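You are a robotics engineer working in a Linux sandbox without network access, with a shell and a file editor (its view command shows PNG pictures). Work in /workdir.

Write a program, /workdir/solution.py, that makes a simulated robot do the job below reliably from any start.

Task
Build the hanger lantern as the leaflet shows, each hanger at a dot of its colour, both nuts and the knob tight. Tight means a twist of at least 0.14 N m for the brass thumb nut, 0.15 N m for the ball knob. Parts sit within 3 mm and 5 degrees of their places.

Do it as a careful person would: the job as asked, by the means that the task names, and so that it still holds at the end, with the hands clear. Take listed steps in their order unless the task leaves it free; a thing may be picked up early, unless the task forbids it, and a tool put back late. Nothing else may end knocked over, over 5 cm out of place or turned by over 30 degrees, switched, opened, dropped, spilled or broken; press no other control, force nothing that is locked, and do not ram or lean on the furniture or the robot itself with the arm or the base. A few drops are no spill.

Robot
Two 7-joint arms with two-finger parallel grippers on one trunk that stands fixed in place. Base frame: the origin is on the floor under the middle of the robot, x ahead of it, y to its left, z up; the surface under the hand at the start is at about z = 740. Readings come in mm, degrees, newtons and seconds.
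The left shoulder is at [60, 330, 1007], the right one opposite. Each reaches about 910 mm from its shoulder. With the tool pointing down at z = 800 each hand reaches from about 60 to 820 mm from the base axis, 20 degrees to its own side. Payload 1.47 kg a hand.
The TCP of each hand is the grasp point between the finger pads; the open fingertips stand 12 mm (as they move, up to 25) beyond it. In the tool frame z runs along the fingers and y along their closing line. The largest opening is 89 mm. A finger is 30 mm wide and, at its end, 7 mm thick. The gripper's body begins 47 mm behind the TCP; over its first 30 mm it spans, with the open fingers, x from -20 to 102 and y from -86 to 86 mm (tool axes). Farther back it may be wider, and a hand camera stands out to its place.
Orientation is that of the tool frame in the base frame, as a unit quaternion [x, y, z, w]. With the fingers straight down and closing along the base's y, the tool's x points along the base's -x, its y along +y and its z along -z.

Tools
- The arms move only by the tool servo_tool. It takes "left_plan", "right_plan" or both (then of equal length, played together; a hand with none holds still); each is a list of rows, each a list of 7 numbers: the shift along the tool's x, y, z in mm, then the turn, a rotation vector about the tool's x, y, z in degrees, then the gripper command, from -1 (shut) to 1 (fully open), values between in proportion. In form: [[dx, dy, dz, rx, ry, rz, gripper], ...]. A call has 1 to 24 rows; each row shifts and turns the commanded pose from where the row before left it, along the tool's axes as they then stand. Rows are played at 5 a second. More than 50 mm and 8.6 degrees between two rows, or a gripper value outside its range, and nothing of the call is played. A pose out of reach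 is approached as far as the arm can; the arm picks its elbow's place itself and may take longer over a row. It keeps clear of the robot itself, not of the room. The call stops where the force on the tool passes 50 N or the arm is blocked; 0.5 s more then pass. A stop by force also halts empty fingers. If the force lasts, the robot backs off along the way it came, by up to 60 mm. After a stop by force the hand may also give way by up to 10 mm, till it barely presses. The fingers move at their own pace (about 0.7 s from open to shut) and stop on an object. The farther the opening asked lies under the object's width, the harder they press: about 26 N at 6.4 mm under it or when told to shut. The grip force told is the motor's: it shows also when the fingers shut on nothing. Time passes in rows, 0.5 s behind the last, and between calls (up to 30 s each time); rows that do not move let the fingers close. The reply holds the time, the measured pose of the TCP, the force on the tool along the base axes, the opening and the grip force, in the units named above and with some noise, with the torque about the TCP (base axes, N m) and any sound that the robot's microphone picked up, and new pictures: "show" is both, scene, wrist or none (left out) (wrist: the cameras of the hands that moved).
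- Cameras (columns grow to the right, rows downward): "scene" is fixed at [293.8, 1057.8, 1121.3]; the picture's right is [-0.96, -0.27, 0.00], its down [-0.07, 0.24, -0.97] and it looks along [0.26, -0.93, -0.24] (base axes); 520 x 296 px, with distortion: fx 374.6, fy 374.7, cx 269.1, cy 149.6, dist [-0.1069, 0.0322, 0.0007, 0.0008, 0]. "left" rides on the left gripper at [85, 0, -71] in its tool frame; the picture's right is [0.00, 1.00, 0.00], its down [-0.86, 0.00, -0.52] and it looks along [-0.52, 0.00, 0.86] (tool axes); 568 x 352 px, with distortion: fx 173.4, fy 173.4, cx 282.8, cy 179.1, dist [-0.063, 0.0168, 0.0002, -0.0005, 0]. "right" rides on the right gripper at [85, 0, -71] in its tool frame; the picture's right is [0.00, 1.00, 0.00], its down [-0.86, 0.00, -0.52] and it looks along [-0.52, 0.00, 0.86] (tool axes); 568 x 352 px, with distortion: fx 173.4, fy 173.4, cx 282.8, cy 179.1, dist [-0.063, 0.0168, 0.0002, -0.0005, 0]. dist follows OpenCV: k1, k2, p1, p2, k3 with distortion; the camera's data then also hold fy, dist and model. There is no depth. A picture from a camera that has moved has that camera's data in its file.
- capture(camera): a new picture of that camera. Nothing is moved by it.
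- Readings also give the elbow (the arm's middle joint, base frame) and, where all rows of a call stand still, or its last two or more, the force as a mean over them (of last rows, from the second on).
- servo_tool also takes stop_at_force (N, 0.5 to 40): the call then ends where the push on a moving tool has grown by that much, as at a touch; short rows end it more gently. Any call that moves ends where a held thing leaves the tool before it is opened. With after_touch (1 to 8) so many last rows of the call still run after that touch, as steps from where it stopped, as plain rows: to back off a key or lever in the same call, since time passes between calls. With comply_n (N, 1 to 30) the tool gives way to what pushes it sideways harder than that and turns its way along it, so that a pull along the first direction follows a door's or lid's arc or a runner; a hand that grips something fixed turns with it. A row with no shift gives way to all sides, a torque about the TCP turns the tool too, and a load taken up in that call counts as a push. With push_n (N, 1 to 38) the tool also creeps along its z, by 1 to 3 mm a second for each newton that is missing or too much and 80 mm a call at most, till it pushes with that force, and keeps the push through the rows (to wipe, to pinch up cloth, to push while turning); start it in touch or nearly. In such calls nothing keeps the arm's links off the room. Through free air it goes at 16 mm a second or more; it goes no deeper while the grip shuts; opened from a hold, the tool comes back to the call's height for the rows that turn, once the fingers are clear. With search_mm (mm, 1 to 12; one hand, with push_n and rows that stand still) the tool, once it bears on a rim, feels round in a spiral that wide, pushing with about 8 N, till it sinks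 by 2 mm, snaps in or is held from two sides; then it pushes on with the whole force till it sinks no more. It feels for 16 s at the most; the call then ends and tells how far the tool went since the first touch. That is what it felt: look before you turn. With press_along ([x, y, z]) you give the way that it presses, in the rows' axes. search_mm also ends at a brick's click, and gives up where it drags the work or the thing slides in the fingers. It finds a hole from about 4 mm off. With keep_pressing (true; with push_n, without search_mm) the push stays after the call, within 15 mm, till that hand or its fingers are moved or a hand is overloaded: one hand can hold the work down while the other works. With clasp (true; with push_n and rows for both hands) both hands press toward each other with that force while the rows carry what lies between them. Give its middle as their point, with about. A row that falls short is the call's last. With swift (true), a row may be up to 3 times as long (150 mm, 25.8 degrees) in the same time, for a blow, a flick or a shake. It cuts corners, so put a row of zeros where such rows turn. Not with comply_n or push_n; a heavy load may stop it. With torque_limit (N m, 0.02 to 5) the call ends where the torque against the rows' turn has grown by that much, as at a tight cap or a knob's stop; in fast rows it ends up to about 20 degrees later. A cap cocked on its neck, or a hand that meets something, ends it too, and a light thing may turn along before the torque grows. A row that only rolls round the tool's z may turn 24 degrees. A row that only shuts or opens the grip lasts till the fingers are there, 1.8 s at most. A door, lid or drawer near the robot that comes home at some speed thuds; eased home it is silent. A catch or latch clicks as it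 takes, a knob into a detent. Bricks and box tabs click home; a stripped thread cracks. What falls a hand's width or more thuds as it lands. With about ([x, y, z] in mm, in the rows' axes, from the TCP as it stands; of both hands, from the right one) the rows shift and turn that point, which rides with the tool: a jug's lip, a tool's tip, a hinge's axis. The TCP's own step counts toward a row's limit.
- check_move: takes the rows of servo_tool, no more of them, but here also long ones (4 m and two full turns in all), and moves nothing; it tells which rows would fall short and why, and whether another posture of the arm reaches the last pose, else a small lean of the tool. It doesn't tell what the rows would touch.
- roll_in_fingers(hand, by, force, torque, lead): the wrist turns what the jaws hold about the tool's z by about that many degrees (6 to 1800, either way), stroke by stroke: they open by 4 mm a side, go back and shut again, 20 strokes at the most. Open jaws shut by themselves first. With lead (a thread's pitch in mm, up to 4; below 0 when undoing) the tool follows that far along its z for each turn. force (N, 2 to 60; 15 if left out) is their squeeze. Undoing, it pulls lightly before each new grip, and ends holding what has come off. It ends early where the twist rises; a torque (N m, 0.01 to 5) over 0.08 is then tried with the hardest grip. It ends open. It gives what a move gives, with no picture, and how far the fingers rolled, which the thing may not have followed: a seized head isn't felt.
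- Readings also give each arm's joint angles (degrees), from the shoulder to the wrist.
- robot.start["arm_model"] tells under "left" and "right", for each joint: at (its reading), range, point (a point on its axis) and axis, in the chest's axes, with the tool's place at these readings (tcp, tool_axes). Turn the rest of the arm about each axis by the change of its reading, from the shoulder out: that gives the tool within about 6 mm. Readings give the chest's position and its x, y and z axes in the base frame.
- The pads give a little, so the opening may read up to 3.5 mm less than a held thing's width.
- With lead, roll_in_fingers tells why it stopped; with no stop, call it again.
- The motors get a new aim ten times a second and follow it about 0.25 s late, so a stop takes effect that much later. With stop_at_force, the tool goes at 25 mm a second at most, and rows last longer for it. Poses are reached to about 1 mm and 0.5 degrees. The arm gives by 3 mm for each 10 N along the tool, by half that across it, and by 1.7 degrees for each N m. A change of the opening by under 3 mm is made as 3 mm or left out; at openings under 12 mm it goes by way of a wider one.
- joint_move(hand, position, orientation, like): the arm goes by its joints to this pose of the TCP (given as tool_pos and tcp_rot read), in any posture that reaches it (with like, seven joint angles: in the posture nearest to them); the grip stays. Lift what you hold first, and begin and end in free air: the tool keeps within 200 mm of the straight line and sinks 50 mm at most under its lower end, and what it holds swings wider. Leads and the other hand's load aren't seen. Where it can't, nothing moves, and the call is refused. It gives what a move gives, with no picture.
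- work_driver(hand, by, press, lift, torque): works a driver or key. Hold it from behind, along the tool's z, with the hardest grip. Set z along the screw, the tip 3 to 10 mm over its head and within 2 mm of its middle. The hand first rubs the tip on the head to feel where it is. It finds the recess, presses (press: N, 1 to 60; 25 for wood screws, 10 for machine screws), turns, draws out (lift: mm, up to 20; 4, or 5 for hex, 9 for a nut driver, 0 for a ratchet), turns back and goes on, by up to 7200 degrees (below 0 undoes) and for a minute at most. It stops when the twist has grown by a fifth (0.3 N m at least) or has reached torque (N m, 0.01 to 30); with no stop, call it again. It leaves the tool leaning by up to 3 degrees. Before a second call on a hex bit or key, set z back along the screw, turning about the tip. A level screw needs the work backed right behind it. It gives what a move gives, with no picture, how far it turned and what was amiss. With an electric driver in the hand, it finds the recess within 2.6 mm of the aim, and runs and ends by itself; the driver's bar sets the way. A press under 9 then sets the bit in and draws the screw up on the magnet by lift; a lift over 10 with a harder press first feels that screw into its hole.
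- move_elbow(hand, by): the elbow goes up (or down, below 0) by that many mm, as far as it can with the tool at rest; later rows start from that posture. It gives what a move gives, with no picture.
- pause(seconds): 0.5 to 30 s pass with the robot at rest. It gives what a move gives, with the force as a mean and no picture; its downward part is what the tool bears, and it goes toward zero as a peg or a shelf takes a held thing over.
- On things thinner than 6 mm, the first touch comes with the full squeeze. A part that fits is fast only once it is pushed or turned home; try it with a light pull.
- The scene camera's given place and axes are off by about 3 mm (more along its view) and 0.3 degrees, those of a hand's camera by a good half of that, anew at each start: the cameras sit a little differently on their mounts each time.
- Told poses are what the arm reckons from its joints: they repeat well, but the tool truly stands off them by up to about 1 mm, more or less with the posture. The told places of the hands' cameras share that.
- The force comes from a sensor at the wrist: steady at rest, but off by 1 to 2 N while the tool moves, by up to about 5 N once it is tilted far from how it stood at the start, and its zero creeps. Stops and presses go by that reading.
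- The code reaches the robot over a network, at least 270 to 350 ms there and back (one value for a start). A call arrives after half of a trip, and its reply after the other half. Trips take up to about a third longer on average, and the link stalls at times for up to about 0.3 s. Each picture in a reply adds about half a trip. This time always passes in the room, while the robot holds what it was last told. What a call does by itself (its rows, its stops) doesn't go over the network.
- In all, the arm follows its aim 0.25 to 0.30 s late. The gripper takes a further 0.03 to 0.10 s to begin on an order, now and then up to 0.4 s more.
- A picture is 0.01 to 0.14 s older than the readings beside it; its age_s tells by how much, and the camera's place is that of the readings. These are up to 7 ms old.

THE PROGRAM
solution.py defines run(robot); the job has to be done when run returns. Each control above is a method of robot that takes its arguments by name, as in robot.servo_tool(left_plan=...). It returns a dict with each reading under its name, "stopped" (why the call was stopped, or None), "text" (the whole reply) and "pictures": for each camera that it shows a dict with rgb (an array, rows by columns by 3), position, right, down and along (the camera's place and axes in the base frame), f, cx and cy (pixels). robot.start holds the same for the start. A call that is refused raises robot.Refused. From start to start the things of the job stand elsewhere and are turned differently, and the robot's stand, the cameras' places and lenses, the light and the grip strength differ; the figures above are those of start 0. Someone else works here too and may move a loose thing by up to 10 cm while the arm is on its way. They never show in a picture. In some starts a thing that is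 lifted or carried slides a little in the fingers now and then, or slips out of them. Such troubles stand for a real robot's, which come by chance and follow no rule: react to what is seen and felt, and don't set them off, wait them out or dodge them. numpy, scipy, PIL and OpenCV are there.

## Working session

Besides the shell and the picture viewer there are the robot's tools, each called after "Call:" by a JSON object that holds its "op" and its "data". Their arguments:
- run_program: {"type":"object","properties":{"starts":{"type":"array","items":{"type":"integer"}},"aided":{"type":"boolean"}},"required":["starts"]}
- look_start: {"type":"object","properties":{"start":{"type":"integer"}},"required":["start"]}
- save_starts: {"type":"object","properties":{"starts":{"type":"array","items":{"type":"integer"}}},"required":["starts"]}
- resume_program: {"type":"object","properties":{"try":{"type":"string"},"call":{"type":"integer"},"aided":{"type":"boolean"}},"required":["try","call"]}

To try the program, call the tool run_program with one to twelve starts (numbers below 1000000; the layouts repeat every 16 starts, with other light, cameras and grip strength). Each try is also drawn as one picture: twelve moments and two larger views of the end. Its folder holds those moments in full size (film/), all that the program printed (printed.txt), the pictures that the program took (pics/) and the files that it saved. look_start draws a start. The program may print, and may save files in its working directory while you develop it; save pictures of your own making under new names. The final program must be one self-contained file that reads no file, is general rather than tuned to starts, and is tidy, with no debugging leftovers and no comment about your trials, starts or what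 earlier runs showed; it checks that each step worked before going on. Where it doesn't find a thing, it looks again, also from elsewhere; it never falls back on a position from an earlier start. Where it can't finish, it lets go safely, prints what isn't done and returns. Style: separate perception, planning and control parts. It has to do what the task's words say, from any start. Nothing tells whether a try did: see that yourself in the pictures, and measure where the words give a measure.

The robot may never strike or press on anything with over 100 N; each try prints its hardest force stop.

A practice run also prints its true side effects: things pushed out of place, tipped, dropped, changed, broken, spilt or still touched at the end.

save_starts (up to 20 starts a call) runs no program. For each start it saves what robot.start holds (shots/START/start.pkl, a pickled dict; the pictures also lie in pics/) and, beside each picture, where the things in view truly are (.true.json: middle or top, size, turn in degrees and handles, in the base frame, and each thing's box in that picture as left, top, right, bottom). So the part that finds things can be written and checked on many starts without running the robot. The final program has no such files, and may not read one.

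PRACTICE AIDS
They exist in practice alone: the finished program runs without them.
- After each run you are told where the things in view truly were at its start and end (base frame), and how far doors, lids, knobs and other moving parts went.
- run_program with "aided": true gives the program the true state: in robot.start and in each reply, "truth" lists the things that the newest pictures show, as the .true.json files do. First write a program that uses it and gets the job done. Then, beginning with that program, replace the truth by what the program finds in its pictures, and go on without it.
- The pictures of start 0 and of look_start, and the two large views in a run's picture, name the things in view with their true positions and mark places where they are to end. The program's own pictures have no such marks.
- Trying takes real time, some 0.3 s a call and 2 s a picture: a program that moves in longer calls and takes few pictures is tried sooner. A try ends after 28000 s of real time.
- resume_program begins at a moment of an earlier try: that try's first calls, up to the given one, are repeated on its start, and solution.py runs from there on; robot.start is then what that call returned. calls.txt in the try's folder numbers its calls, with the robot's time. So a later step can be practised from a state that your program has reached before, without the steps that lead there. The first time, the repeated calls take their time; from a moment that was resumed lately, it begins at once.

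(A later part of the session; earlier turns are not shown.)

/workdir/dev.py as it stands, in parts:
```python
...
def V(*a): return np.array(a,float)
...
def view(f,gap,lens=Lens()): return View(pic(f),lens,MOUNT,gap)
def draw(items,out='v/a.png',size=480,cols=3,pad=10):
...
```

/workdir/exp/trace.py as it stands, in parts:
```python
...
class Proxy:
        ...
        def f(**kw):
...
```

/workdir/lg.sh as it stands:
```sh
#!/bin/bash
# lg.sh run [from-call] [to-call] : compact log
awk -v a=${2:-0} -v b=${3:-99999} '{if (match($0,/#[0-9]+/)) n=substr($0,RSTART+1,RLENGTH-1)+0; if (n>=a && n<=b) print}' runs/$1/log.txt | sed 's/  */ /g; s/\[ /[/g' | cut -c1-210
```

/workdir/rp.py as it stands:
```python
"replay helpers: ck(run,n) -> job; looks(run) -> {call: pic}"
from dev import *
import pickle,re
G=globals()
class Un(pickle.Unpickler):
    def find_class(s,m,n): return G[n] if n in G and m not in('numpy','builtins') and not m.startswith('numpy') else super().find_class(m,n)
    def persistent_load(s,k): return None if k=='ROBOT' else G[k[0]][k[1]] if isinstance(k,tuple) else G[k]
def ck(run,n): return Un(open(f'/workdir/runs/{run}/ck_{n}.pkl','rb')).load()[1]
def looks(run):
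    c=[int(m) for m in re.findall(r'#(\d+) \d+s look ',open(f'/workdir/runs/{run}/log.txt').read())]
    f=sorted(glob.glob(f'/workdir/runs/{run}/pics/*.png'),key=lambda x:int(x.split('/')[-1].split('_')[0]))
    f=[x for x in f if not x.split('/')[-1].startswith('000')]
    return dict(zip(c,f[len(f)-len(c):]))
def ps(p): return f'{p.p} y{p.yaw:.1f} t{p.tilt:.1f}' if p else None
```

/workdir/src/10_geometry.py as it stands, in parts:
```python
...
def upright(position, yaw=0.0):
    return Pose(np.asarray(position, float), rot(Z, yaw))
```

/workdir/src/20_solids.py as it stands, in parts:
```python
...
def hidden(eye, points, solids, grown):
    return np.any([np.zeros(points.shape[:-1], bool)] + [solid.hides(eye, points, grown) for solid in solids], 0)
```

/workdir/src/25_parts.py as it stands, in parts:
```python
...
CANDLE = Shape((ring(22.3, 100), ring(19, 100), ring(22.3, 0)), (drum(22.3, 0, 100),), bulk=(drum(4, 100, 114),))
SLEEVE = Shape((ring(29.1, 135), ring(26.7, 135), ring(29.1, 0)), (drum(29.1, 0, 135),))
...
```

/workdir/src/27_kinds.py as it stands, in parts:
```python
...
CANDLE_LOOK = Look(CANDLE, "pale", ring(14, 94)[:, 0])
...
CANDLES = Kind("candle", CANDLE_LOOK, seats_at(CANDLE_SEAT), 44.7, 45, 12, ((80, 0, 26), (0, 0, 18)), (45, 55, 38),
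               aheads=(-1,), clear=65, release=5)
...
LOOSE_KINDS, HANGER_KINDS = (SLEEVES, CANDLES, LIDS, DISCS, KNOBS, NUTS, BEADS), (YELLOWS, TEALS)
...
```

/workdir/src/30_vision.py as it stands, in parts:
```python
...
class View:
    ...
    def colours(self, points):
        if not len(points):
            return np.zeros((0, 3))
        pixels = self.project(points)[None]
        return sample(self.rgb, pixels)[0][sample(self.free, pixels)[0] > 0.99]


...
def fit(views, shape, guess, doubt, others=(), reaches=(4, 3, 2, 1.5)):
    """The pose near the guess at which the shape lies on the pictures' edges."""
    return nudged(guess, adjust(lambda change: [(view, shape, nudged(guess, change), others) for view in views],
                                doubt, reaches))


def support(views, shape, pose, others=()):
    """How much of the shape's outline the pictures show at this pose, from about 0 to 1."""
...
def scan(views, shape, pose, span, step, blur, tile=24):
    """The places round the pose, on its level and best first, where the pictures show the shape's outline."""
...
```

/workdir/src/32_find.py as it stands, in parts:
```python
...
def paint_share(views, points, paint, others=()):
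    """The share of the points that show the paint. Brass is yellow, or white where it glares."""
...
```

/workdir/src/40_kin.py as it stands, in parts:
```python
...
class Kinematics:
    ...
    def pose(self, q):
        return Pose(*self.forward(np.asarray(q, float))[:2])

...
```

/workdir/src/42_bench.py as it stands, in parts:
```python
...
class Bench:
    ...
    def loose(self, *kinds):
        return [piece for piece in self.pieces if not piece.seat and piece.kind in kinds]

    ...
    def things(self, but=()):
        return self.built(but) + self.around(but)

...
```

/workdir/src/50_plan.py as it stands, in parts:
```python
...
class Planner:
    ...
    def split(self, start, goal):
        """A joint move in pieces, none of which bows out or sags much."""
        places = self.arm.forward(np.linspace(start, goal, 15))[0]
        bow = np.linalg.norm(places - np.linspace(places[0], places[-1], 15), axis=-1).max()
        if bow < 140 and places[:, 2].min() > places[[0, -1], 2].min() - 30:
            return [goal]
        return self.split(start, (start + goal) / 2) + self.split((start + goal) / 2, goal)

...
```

View /workdir/v/a.png

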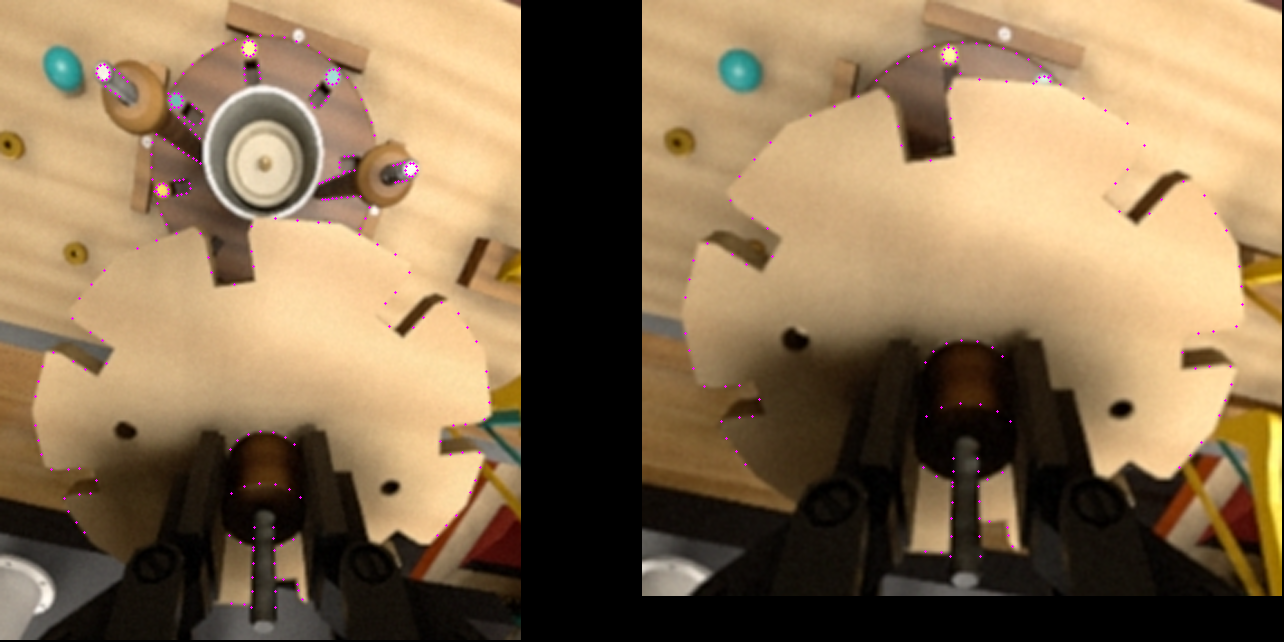

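```bash
cd /workdir && ./lg.sh 023_start25 27 58 | cut -c1-150 | grep -v " jm"; ./lg.sh 023_start17 64 72 | cut -c1-170
```

```text
 #27 65s look right off [0.4 -0.1 0.3]
 CAL [-0.9 0. -3.3] [-0.35, 0.22, 0.15] [567.1 54.8 748.7] y-0.0 t0.1
 SEARCH yellow 2 [507.2 -254.7 748.6] (170, 140) 0.8s 
 0.57 [413.6 -168.7 752.3] y-0.6 t1.0 
 0.52 [553.4 -169.2 751.9] y-0.1 t1.2 
 0.48 [412.4 -279.8 753. ] y0.0 t1.2 
 0.45 [552.3 -280.3 752.5] y0.1 t1.4
 SEARCH teal 2 [507.2 -254.7 748.6] (170, 140) 0.8s 
 0.56 [412.7 -225.3 752.6] y0.0 t1.2 
 0.56 [552.9 -224.7 752.2] y-0.2 t1.1 
 0.52 [552.5 -335.4 752.4] y-0.0 t1.3 
 0.51 [412.4 -335.3 752.2] y-0.1 t1.3
== #27 65s add candle
 #28 70s play1 r p[547.6 10.8 1046.9] e[-0.3 -0.1 0.3] F[0.1 0.3 0.2] Tz-0.01 gap0.0
 #30 75s play1 l p[385. 272.7 1132.3] e[0. 0. 0.5] F[-0.1 -0.1 0. ] Tz0.00 gap45.0
 #32 77s look left off [0.6 -0.3 0. ]
 #34 80s look left off [0.4 -0.1 -0.1]
 SEARCH pale 2 [427. 223.5 748.6] 30 0.0s
 SEARCH pale 2 [427. 223.5 748.6] 140 0.9s
 #36 85s look left off [0.2 0.3 -0.2]
 SEARCH pale 1 [397.6 205.4 748.6] 130 0.2s 
 0.53 [427.4 223.2 747.7] y0.0 t0.0
 #38 88s look left off [-0.3 0.1 0.7]
 #40 91s look left off [0.5 -0.5 0.5]
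 SEARCH pale 2 [427.4 223.2 748.6] 30 0.1s 
 0.40 [427.1 223.2 748.5] y-0.0 t0.0
 PLAN left az75 l55 c22 [51, 19, 0, 122, -42, 82, 149] 3.8s
 - #40 91s take candle
 #41 97s play1 l p[447.2 189.1 983.7] e[0.2 -0.3 0. ] F[-0.3 -0.1 -0.1] Tz-0.02 gap60.1
 #43 102s look left off [-0.1 -0.7 0.7]
 measure candle [427.1 223. 748. ] y-0.0 t0.0 d [-0. -0.2 -0.4] like 0.56
 truth battery candle [427.0, 223.0, 799.0] -177.0 0 [749.0, 849.0]
 #44 104s play1 l p[408.3 151.9 856.6] e[0.3 -0.2 0.1] F[-0.5 -0.2 0.4] Tz-0.07 gap60.1
 #45 107s play13 l p[421.7 204.1 818.8] e[-0.1 0.6 -0.4] F[-0.2 -0.2 0.1] Tz-0.04 gap60.1
 #46 109s play1 l p[421.7 203.6 819.1] e[-0.1 0.1 -0.1] F[-0.2 -0.3 0.1] Tz-0.04 gap45.0
 #47 111s play4 l p[422.2 203.1 857.7] e[0.4 -0.4 0.5] F[-0.6 -0.2 -0.8] Tz-0.08 gap45.0
 #48 111s look left off [0.1 -0.1 0.4]
 SLID
 hold [-59.7 0.2 66.9] d [-13. 0.2 9.6] rot [-0.1 -0. -0.1] sup 0.71 world [427.4 223. 770.3] y-0.2 t0.2
 truth battery candle [427.0, 223.0, 822.0] -176.0 0 [772.0, 872.0]
 - #48 111s bring
 PLAN left az-0 l55 c13 [43, 2, 0, 142, -105, 36, 136] 0.4s
 #50 116s play0 l p[466.4 54.6 877.6] e[-0.1 -0.2 -0.3] F[0. -0.5 -1. ] Tz0.03 gap45.0
 #51 116s look left off [-0.2 -0.1 0. ]
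 hold [-59.8 0.4 66.7] d [-0.1 0.2 -0.1] rot [-0.1 -0.1 -0.1] sup 0.69 world [486.9 55. 790.7] y-75.1 t0.2
 truth battery candle [487.0, 55.0, 842.0] 109.0 0 [792.0, 893.0]
 lantern [566.7 55.5 749.2] y0.0 t0.3 top [567.5 54.8 989.2] play [0. 0.] 0.0 sup 0.68
 #52 121s play17 l p[547.1 55.8 870.7] e[0.6 0.6 0.2] F[0.1 -0.3 -1. ] Tz0.01 gap45.0
 #53 121s look left off [-0.2 0.3 0.4]
 hold [-59.8 0.3 67. ] d [-0.1 0.1 0.1] rot [-0.1 -0. -0.1] sup 0.70 world [567.2 55.8 783.5] y-75.2 t0.2
 truth battery candle [567.0, 55.0, 835.0] 109.0 0 [785.0, 885.0]
 lantern [567.1 55.2 748.5] y0.0 t0.1 top [567.2 54.6 988.5] play [0. 0.] 0.0 sup 0.59
 - #53 121s lower
 #54 123s play1 l p[547.2 54.9 867.5] e[0.7 0. -0.4] F[0.2 0.1 -1.1] Tz-0.03 gap45.0
 #55 126s TOUCH11 l p[547.5 54.8 850.2] e[1. -0.1 -0.1] F[0.3 -0.3 0.1] Tz-0.01 gap45.0
 HEIGHT -1.6
 #56 128s play3 l p[546.6 54.6 850. ] e[0.1 -0.3 -0.3] F[0. -0.3 -0.2] Tz0.01 gap49.9
 #57 130s play7 l p[492.8 54.7 888. ] e[-0.4 0.1 0.5] F[0. -0.4 0.2] Tz0.03 gap49.9
 - #57 130s confirm candle 0
 #58 130s look left off [-0.8 0.4 0.6]
 lantern [567.2 55.7 748.4] y-0.0 t0.1 top [567. 55.1 988.4] play [0. 0.] 0.0 sup 0.63
 measure candle [567.9 55.1 763.3] y-75.0 t0.1 d [0.7 -0.5 -1.1] like 0.55
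 truth battery candle [568.0, 55.0, 815.0] 110.0 0 [765.0, 865.0]
== #58 130s add sleeve
 #64 143s play1 l p[611.9 227.1 864.9] e[-0.5 -0.7 0.2] F[0. -0.1 -0.1] Tz0.02 gap58.1
 #65 145s play4 l p[611.4 226.9 902.7] e[-0.9 -0.9 0. ] F[-0.5 0. -0.8] Tz0.07 gap58.1
 #66 145s look left off [-0.7 -0.5 0.1]
 hold [-109.4 -0.5 42. ] d [0.2 -0.5 0. ] rot [0. -0.1 0.3] sup 0.67 world [617.2 209.4 787. ] y-0.2 t0.4
 truth frosted sleeve [617.0, 210.0, 854.0] -90.0 0 [787.0, 922.0]
 - #66 145s bring
 PLAN left az-0 l78 c23 [74, 20, 0, 133, 81, -72, -27] 0.9s
 #67 151s jm l p[618.2 2.5 1032.8] e[0.3 -0.4 2.1] F[0.1 -0.4 1.4] Tz0.01 gap58.1 q [35, 11, 4, 111, 91, -5, -108]
 #68 154s jm l p[298.7 32.5 1267.8] e[-0.3 0.2 -0.2] F[-0.1 -0.4 0. ] Tz0.05 gap58.1 q [87, -6, 4, 109, 102, -88, -77]
 #69 156s jm l p[418.8 5. 1007.5] e[0.1 -0.1 -0.5] F[-0.2 -0.3 -0.1] Tz0.03 gap57.4 q [73, 20, 1, 133, 80, -73, -26]
 #69 156s play0 l p[418.8 5. 1007.5] e[0.1 -0.1 -0.5] F[-0.2 -0.3 -0.1] Tz0.03 gap57.4
 #70 156s look left off [-0.3 -0.1 0. ]
 hold [-109.9 -0.5 41.3] d [-0.2 -0.5 -0.7] rot [0. -1.4 0.2] sup 0.39 world [436.5 4.6 892.1] y74.7 t1.1
 truth frosted sleeve [440.0, 5.0, 960.0] -14.0 3 [890.0, 1029.0]
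 lantern [516.7 4.9 749.9] y-0.2 t0.1 top [516.3 4.9 989.9] play [0. 0.] 0.0 sup 0.38
 #71 161s play16 l p[496.3 4.6 1007.5] e[0.2 -0.4 0.1] F[-0.3 0.2 -0.2] Tz-0.04 gap57.4
 #72 161s look left off [-0.4 -0.8 0.2]
 hold [-109.6 -0.2 41.7] d [0. -0.2 -0.3] rot [0. -0.9 0.1] sup 0.38 world [516.5 3.6 892.3] y74.9 t0.6
 truth frosted sleeve [518.0, 4.0, 960.0] -14.0 2 [891.0, 1028.0]
 lantern [516.8 5. 749.7] y-0.6 t0.1 top [517.1 4.9 989.7] play [0. 0.] 0.0 sup 0.36
```

```bash
cd /workdir && cat > t24.py <<'EOF'
from rp import *
it=[]
for run,c,ns,at in (('023_start21',27,(32,34),V(455,201,749)),('023_start25',27,(32,34),V(427,223,749))):
    L=looks(run);c=min(int(f.split('_')[-1][:-4]) for f in glob.glob(f'runs/{run}/ck_*.pkl'));j=ck(run,c);b=j.bench;b.pieces.remove(b.loose(CANDLES)[0])
    vs=[view(L[n],45,j.left.lens) for n in ns];p=fit(vs,CANDLE,upright(at),(1,1,1,.01,.01,.01),b.things())
    print(ps(p),support(vs,CANDLE,p,b.things()),paint_share(vs,p@CANDLE_LOOK.spots,'pale',b.things()),[(round(s,2),q.p) for s,q in scan(vs,CANDLE,upright(at),30,3,1.2)[:2]])
    for v in vs: c=v.colours(p@CANDLE_LOOK.spots)+8;print(np.median(c,0),np.median(np.log(c[:,[0,2]]/c[:,[1]]),0))
    it+=[(v,[(CANDLE,p,[])]) for v in vs]
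run='023_start17';L=looks(run);j=ck(run,51);b=j.bench
for n,p in ((70,upright(V(436.5,4.6,892.1))),(72,upright(V(516.5,3.6,892.3)))):
    v=view(L[n],57.4,j.left.lens);it.append((v,[(SLEEVE,p,[])]))
draw(it,size=400,pad=25,cols=3)
EOF
python t24.py
```

```text
[455.24 201.6  748.09] y-0.0 t0.0 0.49297725470279624 0.23255813953488372 [(np.float64(0.29), array([456.5, 202.5, 749. ])), (np.float64(0.06), array([459.5, 166.5, 749. ]))]
[260.66 248.22 201.41] [ 0.06 -0.2 ]
[145.17 128.7  103.5 ] [ 0.11 -0.23]
[427.13 223.5  748.32] y0.0 t0.0 0.4827743633354306 0.2558139534883721 [(np.float64(0.32), array([425.5, 224.5, 749. ]))]
[262.22 252.49 205.49] [ 0.04 -0.2 ]
[169.06 151.17 121.04] [ 0.11 -0.23]
```

View /workdir/v/a.png

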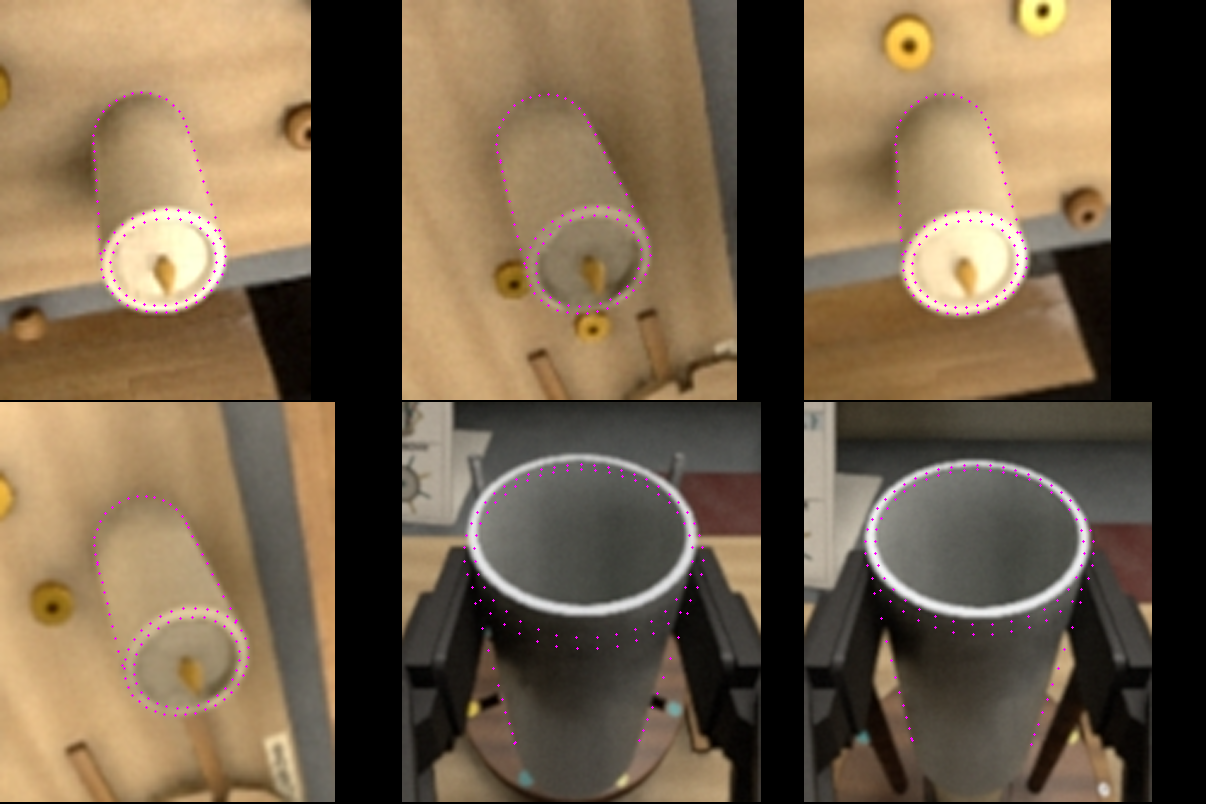

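```bash
cd /workdir && f(){ ./lg.sh $1 $2 $3 | grep "lantern\|HEIGHT\|^ hold\|TOUCH\|truth" | sed -E 's/ d \[.*sup/ sup/; s/ play.*sup/ sup/; s/ F\[.*//' | cut -c1-100; }; f 023_start17 190 219 | grep -v "truth\|hold"; echo; f 023_start24 117 135; echo; f 023_start26 91 116 | head -24; grep -h "^ *hold" runs/023*/log.txt | sed 's/\[ */[/g; s/  */ /g' | awk '{gsub(/[\[\]]/,""); if (($6)^2+($7)^2+($8)^2>2.2) print}' | cut -c1-90; grep -B2 -A2 REFUSED runs/023_start24/log.txt | sed 's/  */ /g' | cut -c1-150
```

```text
 lantern [517.1 4.2 749.1] y-0.1 t0.2 top [516.9 5.1 989.1] sup 0.62
 lantern [517.3 4.6 749.6] y-0.0 t0.0 top [517.1 4.6 989.6] sup 0.54
 #196 390s TOUCH15 l p[517.8 5.2 1026.4] e[0.7 0.6 -0. ]
 HEIGHT 18.8
 lantern [517.3 4.2 750. ] y0.0 t0.0 top [517.2 4.2 990. ] sup 0.53
 #200 396s TOUCH15 l p[517.5 4. 1027.5] e[0.3 -0.3 0.1]
 HEIGHT 19.5
 lantern [517.2 4.8 750.5] y-0.2 t0.0 top [517.1 4.8 990.5] sup 0.55
 #204 401s TOUCH16 l p[516.1 5.1 1026.2] e[0.5 0.2 -0.1]
 HEIGHT 17.8
 lantern [517.4 4.8 750.8] y-0.1 t0.0 top [517.3 4.8 990.8] sup 0.54
 #208 407s TOUCH16 l p[519. 5.2 1027.6] e[0.1 0.3 -0. ]
 HEIGHT 18.8
 lantern [517.4 5.1 751.2] y-0.4 t0.0 top [517.3 5.1 991.2] sup 0.53
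 #212 412s TOUCH15 l p[517.8 3.3 1027.4] e[0.6 -0.4 0.1]
 HEIGHT 18.2
 lantern [517.1 4.4 751.5] y0.1 t0.0 top [517.1 4.4 991.5] sup 0.53
 #216 420s TOUCH15 l p[517.4 5.8 1007.4] e[0.3 -0.1 -0. ]
 HEIGHT -2.0
 lantern [517.3 4.6 749.7] y-0.2 t0.1 top [517.4 5.1 989.7] sup 0.40 0.62

 hold [9.7 0.1 19.4] sup 0.63 world [366.4 283.8 789. ] y19.1 t90.3
 truth wooden bead [358.0, 284.0, 789.0] -90.0 90 [774.0, 803.0]
 hold [9.3 0. 20. ] sup 0.63 world [567.2 151.1 1009.7] y-75.5 t0.1
 truth wooden bead [567.0, 151.0, 1017.0] 47.0 1 [1009.0, 1026.0]
 lantern [566.9 106.1 748.7] y-0.3 t0.1 top [567.2 106.3 988.7] sup 0.55
 hold [9.3 0.1 20. ] sup 0.55 world [567.5 152.7 996.5] y-75.5 t0.0
 truth wooden bead [567.0, 153.0, 1004.0] 47.0 1 [996.0, 1012.0]
 lantern [567. 106.9 748.1] y-0.2 t0.1 top [566.7 107.1 988.1] sup 0.46
 #125 273s TOUCH23 l p[561.7 172.7 997.6] e[0.2 -0.5 0.1]
 HEIGHT 36.2
 hold [9.5 0.1 19.7] sup 0.52 world [566.9 153.6 994.1] y-75.0 t0.3
 truth wooden bead [567.0, 153.0, 1002.0] 48.0 1 [994.0, 1010.0]
 lantern [566.9 106.7 747.9] y0.0 t0.1 top [567.3 107. 987.9] sup 0.50
 #129 278s TOUCH24 l p[561.6 172.5 997.5] e[-0.3 -0.3 -0.1]
 HEIGHT 36.1
 hold [9.6 0. 19.4] sup 0.45 world [567.1 153.6 993.3] y-75.0 t0.5
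 truth wooden bead [567.0, 153.0, 1002.0] 48.0 1 [993.0, 1010.0]
 lantern [567.1 107. 747.7] y0.0 t0.1 top [567.3 107.2 987.7] sup 0.50
 #133 287s TOUCH23 l p[562.4 171.3 962.5] e[0. -0.1 0. ]
 HEIGHT 1.3

 truth wooden bead [491.0, 95.0, 757.0] 29.0 0 [749.0, 765.0]
 hold [0.8 -0. 27. ] sup 0.49 world [492.4 95. 788.7] y-0.1 t0.4
 truth wooden bead [492.0, 95.0, 796.0] 29.0 0 [788.0, 804.0]
 hold [0.7 -0. 27. ] sup 0.51 world [566.8 -90.5 1009.4] y-15.0 t0.2
 truth wooden bead [566.0, -91.0, 1016.0] 14.0 0 [1008.0, 1024.0]
 lantern [567.6 -43.7 749.2] y0.0 t0.0 top [567.4 -43.8 989.2] sup 0.56
 hold [0.7 -0. 27. ] sup 0.50 world [566.9 -89.6 996.9] y-15.0 t0.3
 truth wooden bead [566.0, -90.0, 1004.0] 14.0 0 [996.0, 1012.0]
 lantern [568. -43.7 749.2] y-0.0 t0.1 top [567.6 -43.8 989.2] sup 0.61
 #103 232s TOUCH23 l p[566.3 -89.4 1017.1] e[-0.6 -0.2 0.1]
 HEIGHT 34.9
 hold [1.7 -0. 26. ] sup 0.48 world [567.5 -90.6 996.7] y-15.0 t0.3
 truth wooden bead [566.0, -90.0, 1002.0] 14.0 0 [994.0, 1011.0]
 lantern [567.5 -43.9 749.2] y-0.2 t0.1 top [567.3 -44.2 989.2] sup 0.61
 #107 237s TOUCH24 l p[565.5 -89.2 1017.9] e[-0.4 -0.3 0. ]
 HEIGHT 36.8
 hold [1.1 -0. 26.6] sup 0.49 world [566.1 -89.8 994.9] y-15.0 t0.3
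 truth wooden bead [565.0, -90.0, 1001.0] 14.0 1 [993.0, 1009.0]
 lantern [567.6 -44. 749.2] y-0.2 t0.1 top [567.4 -43.9 989.2] sup 0.60
 #111 242s TOUCH24 l p[564.7 -88.3 1018.6] e[-0.5 -0.4 -0. ]
 HEIGHT 36.7
 hold [0.5 0. 27.1] sup 0.50 world [565.3 -88.5 995. ] y-15.0 t0.2
 truth wooden bead [565.0, -89.0, 1002.0] 14.0 1 [994.0, 1010.0]
 lantern [567.6 -43.9 749.2] y-0.2 t0.0 top [567.5 -44.1 989.2] sup 0.60
 hold -109.1 -0.4 40.2 d 0.1 0.3 -3.5 rot 3.9 -2. -0.8 sup 0.58 world 512.4 4.5 780.2 y79.
 hold 0. 0.1 36.  d 0. 0. 2.2 rot 0. 0. 0. sup 0.66 world 515.9 4.7 997.4 y-0.1 t0.3
 hold 0. 0.1 35.9 d 0. 0. 1.7 rot 0. 0. -0. sup 0.66 world 517.4 3.2 997.3 y-0.1 t0.2
 hold -59.7 0.2 66.9 d -13. 0.2 9.6 rot -0.1 -0. -0.1 sup 0.71 world 427.4 223. 770.3 y-0.
 hold -3.8 -0. 36.5 d 0.2 -0. -1.5 rot 0. -0. -0.1 sup 0.57 world 668.6 110.6 993.3 y-1.6 
 hold -3.8 0. 36.4 d 0.2 -0. -1.8 rot -0. -0.1 -0.  sup 0.58 world 665.2 109.5 993.5 y-2.3
 hold -3.9 -0. 36.5 d 0.1 -0. -1.8 rot 0. -0.2 -0.  sup 0.57 world 670.2 108.1 993.8 y-2.2
== #81 187s add bead
 #82 189s play1 l p[484.3 105.9 900.8] e[ 0.2 0.2 -0.2] F[-0.2 -0.1 1.6] Tz-0.02 gap35.1
 REFUSED joint_move it found no way there; nothing moved
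 #83 194s jm l p[396.6 128.6 933.1] e[ 0.2 -0.4 0.4] F[-0.1 0.2 1.7] Tz-0.07 gap35.1 q [65, 21, 2, 163, 66, -79, 3]
 REFUSED joint_move it found no way there; nothing moved
 #84 196s jm l p[361.5 153.8 947.9] e[0.4 0. 0.4] F[-0.5 0.4 1.2] Tz-0.10 gap35.1 q [74, 14, 2, 170, 74, -78, 5]
 REFUSED joint_move it found no way there; nothing moved
Trying again, as the left arm cannot get there (it found no way there; nothing moved).
== #84 196s add bead
```

```bash
cd /workdir && cat > t25.py <<'EOF'
from rp import *
from collections import defaultdict
R=defaultdict(list)
for run in sorted(glob.glob('runs/02[23]_*')):
    run=run[5:];cs=sorted(int(f.split('_')[-1][:-4]) for f in glob.glob(f'runs/{run}/ck_*.pkl'))
    if not cs: continue
    j=ck(run,cs[0]);b=j.bench;L=looks(run);ns=[n for n in L if n<=cs[0]]
    lf=[L[n] for n in ns if 'left' in L[n]][-4:];rt=[L[n] for n in ns if 'right' in L[n]][:2]
    lv=[view(f,0,j.left.lens) for f in lf];rv=[view(f,89,j.right.lens) for f in rt]
    for p in b.pieces:
        vs=rv if p.kind in HANGER_KINDS else lv;k=p.kind.look
        for v in vs:
            pts=p.pose@k.spots;c=v.colours(pts[~hidden(v.pose.p,pts,b.things([p]),1)])+8
            if len(c)>3: R[p.kind.name].append([*np.median(np.log(c[:,[0,2]]/c[:,[1]]),0),paint_share([v],pts,k.paint,b.things([p]))])
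    c=lv[0].colours(b.site@[V(x,y,0) for x in(-170,-100,0,100) for y in (130,200,260)])+8;R['board'].append([*np.median(np.log(c[:,[0,2]]/c[:,[1]]),0),0])
for k,v in R.items(): print(k,len(v),*[np.percentile(np.array(v)[:,i],[0,5,50,95,100]) for i in range(3)])
EOF
python t25.py; ./lg.sh 023_start17 139 165 | grep "SEARCH\|y[-0-9]\|truth\|measure" | head -12 | cut -c1-120
```

```text
sleeve 42 [-0.02 -0.02  0.01  0.07  0.07] [-0.13 -0.12 -0.07 -0.01 -0.01] [0.89 0.9  0.96 0.98 0.98]
candle 43 [-0.01 -0.01  0.    0.03  0.06] [-0.16 -0.15 -0.09 -0.01 -0.  ] [0.82 0.86 0.88 0.95 0.95]
lid 50 [-0.02  0.    0.04  0.07  0.08] [-0.13 -0.13 -0.08 -0.    0.01] [0.86 0.9  0.98 0.98 0.98]
disc 60 [0.12 0.12 0.16 0.2  0.21] [-0.39 -0.35 -0.28 -0.23 -0.21] [0.93 0.95 0.96 0.98 0.98]
knob 59 [-0.97 -0.97 -0.87 -0.8  -0.76] [-0.06 -0.06 -0.02  0.03  0.03] [0.89 0.91 0.91 0.91 0.91]
nut 110 [0.   0.   0.07 0.24 0.27] [-1.1  -0.87 -0.58 -0.04 -0.02] [0.   0.04 0.91 0.91 0.91]
bead 83 [0.19 0.21 0.27 0.34 0.47] [-0.68 -0.58 -0.43 -0.3  -0.28] [0.64 0.82 0.91 0.91 0.91]
yellow hanger 115 [0.   0.06 0.22 0.27 0.29] [-2.29 -1.89 -1.23 -0.91 -0.73] [0.56 0.78 0.89 0.89 0.89]
teal hanger 104 [-1.4  -1.31 -0.47 -0.26 -0.21] [-0.29 -0.26 -0.09 -0.02  0.  ] [0.33 0.67 0.89 0.89 0.89]
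board 15 [0.12 0.12 0.16 0.19 0.2 ] [-0.32 -0.31 -0.28 -0.23 -0.22] [0. 0. 0. 0. 0.]
 lantern [516.8 5.2 749.3] y-0.1 t0.2 top [517.4 5.8 989.3] play [0. 0.] 0.0 sup 0.54
 measure bead [516.4 -40.1 955.7] y-15.1 t0.2 d [-0.8 0.2 0.3] like 0.28
 truth wooden bead [517.0, -40.0, 963.0] -94.0 0 [955.0, 971.0]
 #140 268s play1 l p[517.1 -39.6 1027.6] e[-0. -0. -0.1] F[-0.1 0. 0. ] Tz0.00 gap36.1
 SEARCH wood 2 [284.2 -53.7 749.5] 30 5.3s
 SEARCH wood 2 [284.2 -53.7 749.5] 140 3.4s
 SEARCH wood 1 [347.8 155.1 749.5] 130 2.5s 
 0.30 [280.5 110.1 760.5] y168.3 t90.0
 SEARCH wood 2 [280.5 110.1 749.5] 30 6.1s
 SEARCH wood 2 [280.5 110.1 749.5] 140 5.8s
 SEARCH wood 1 [348.3 305.1 749.5] 130 2.5s 
 0.45 [475.9 164.8 750.6] y0.0 t0.0
```

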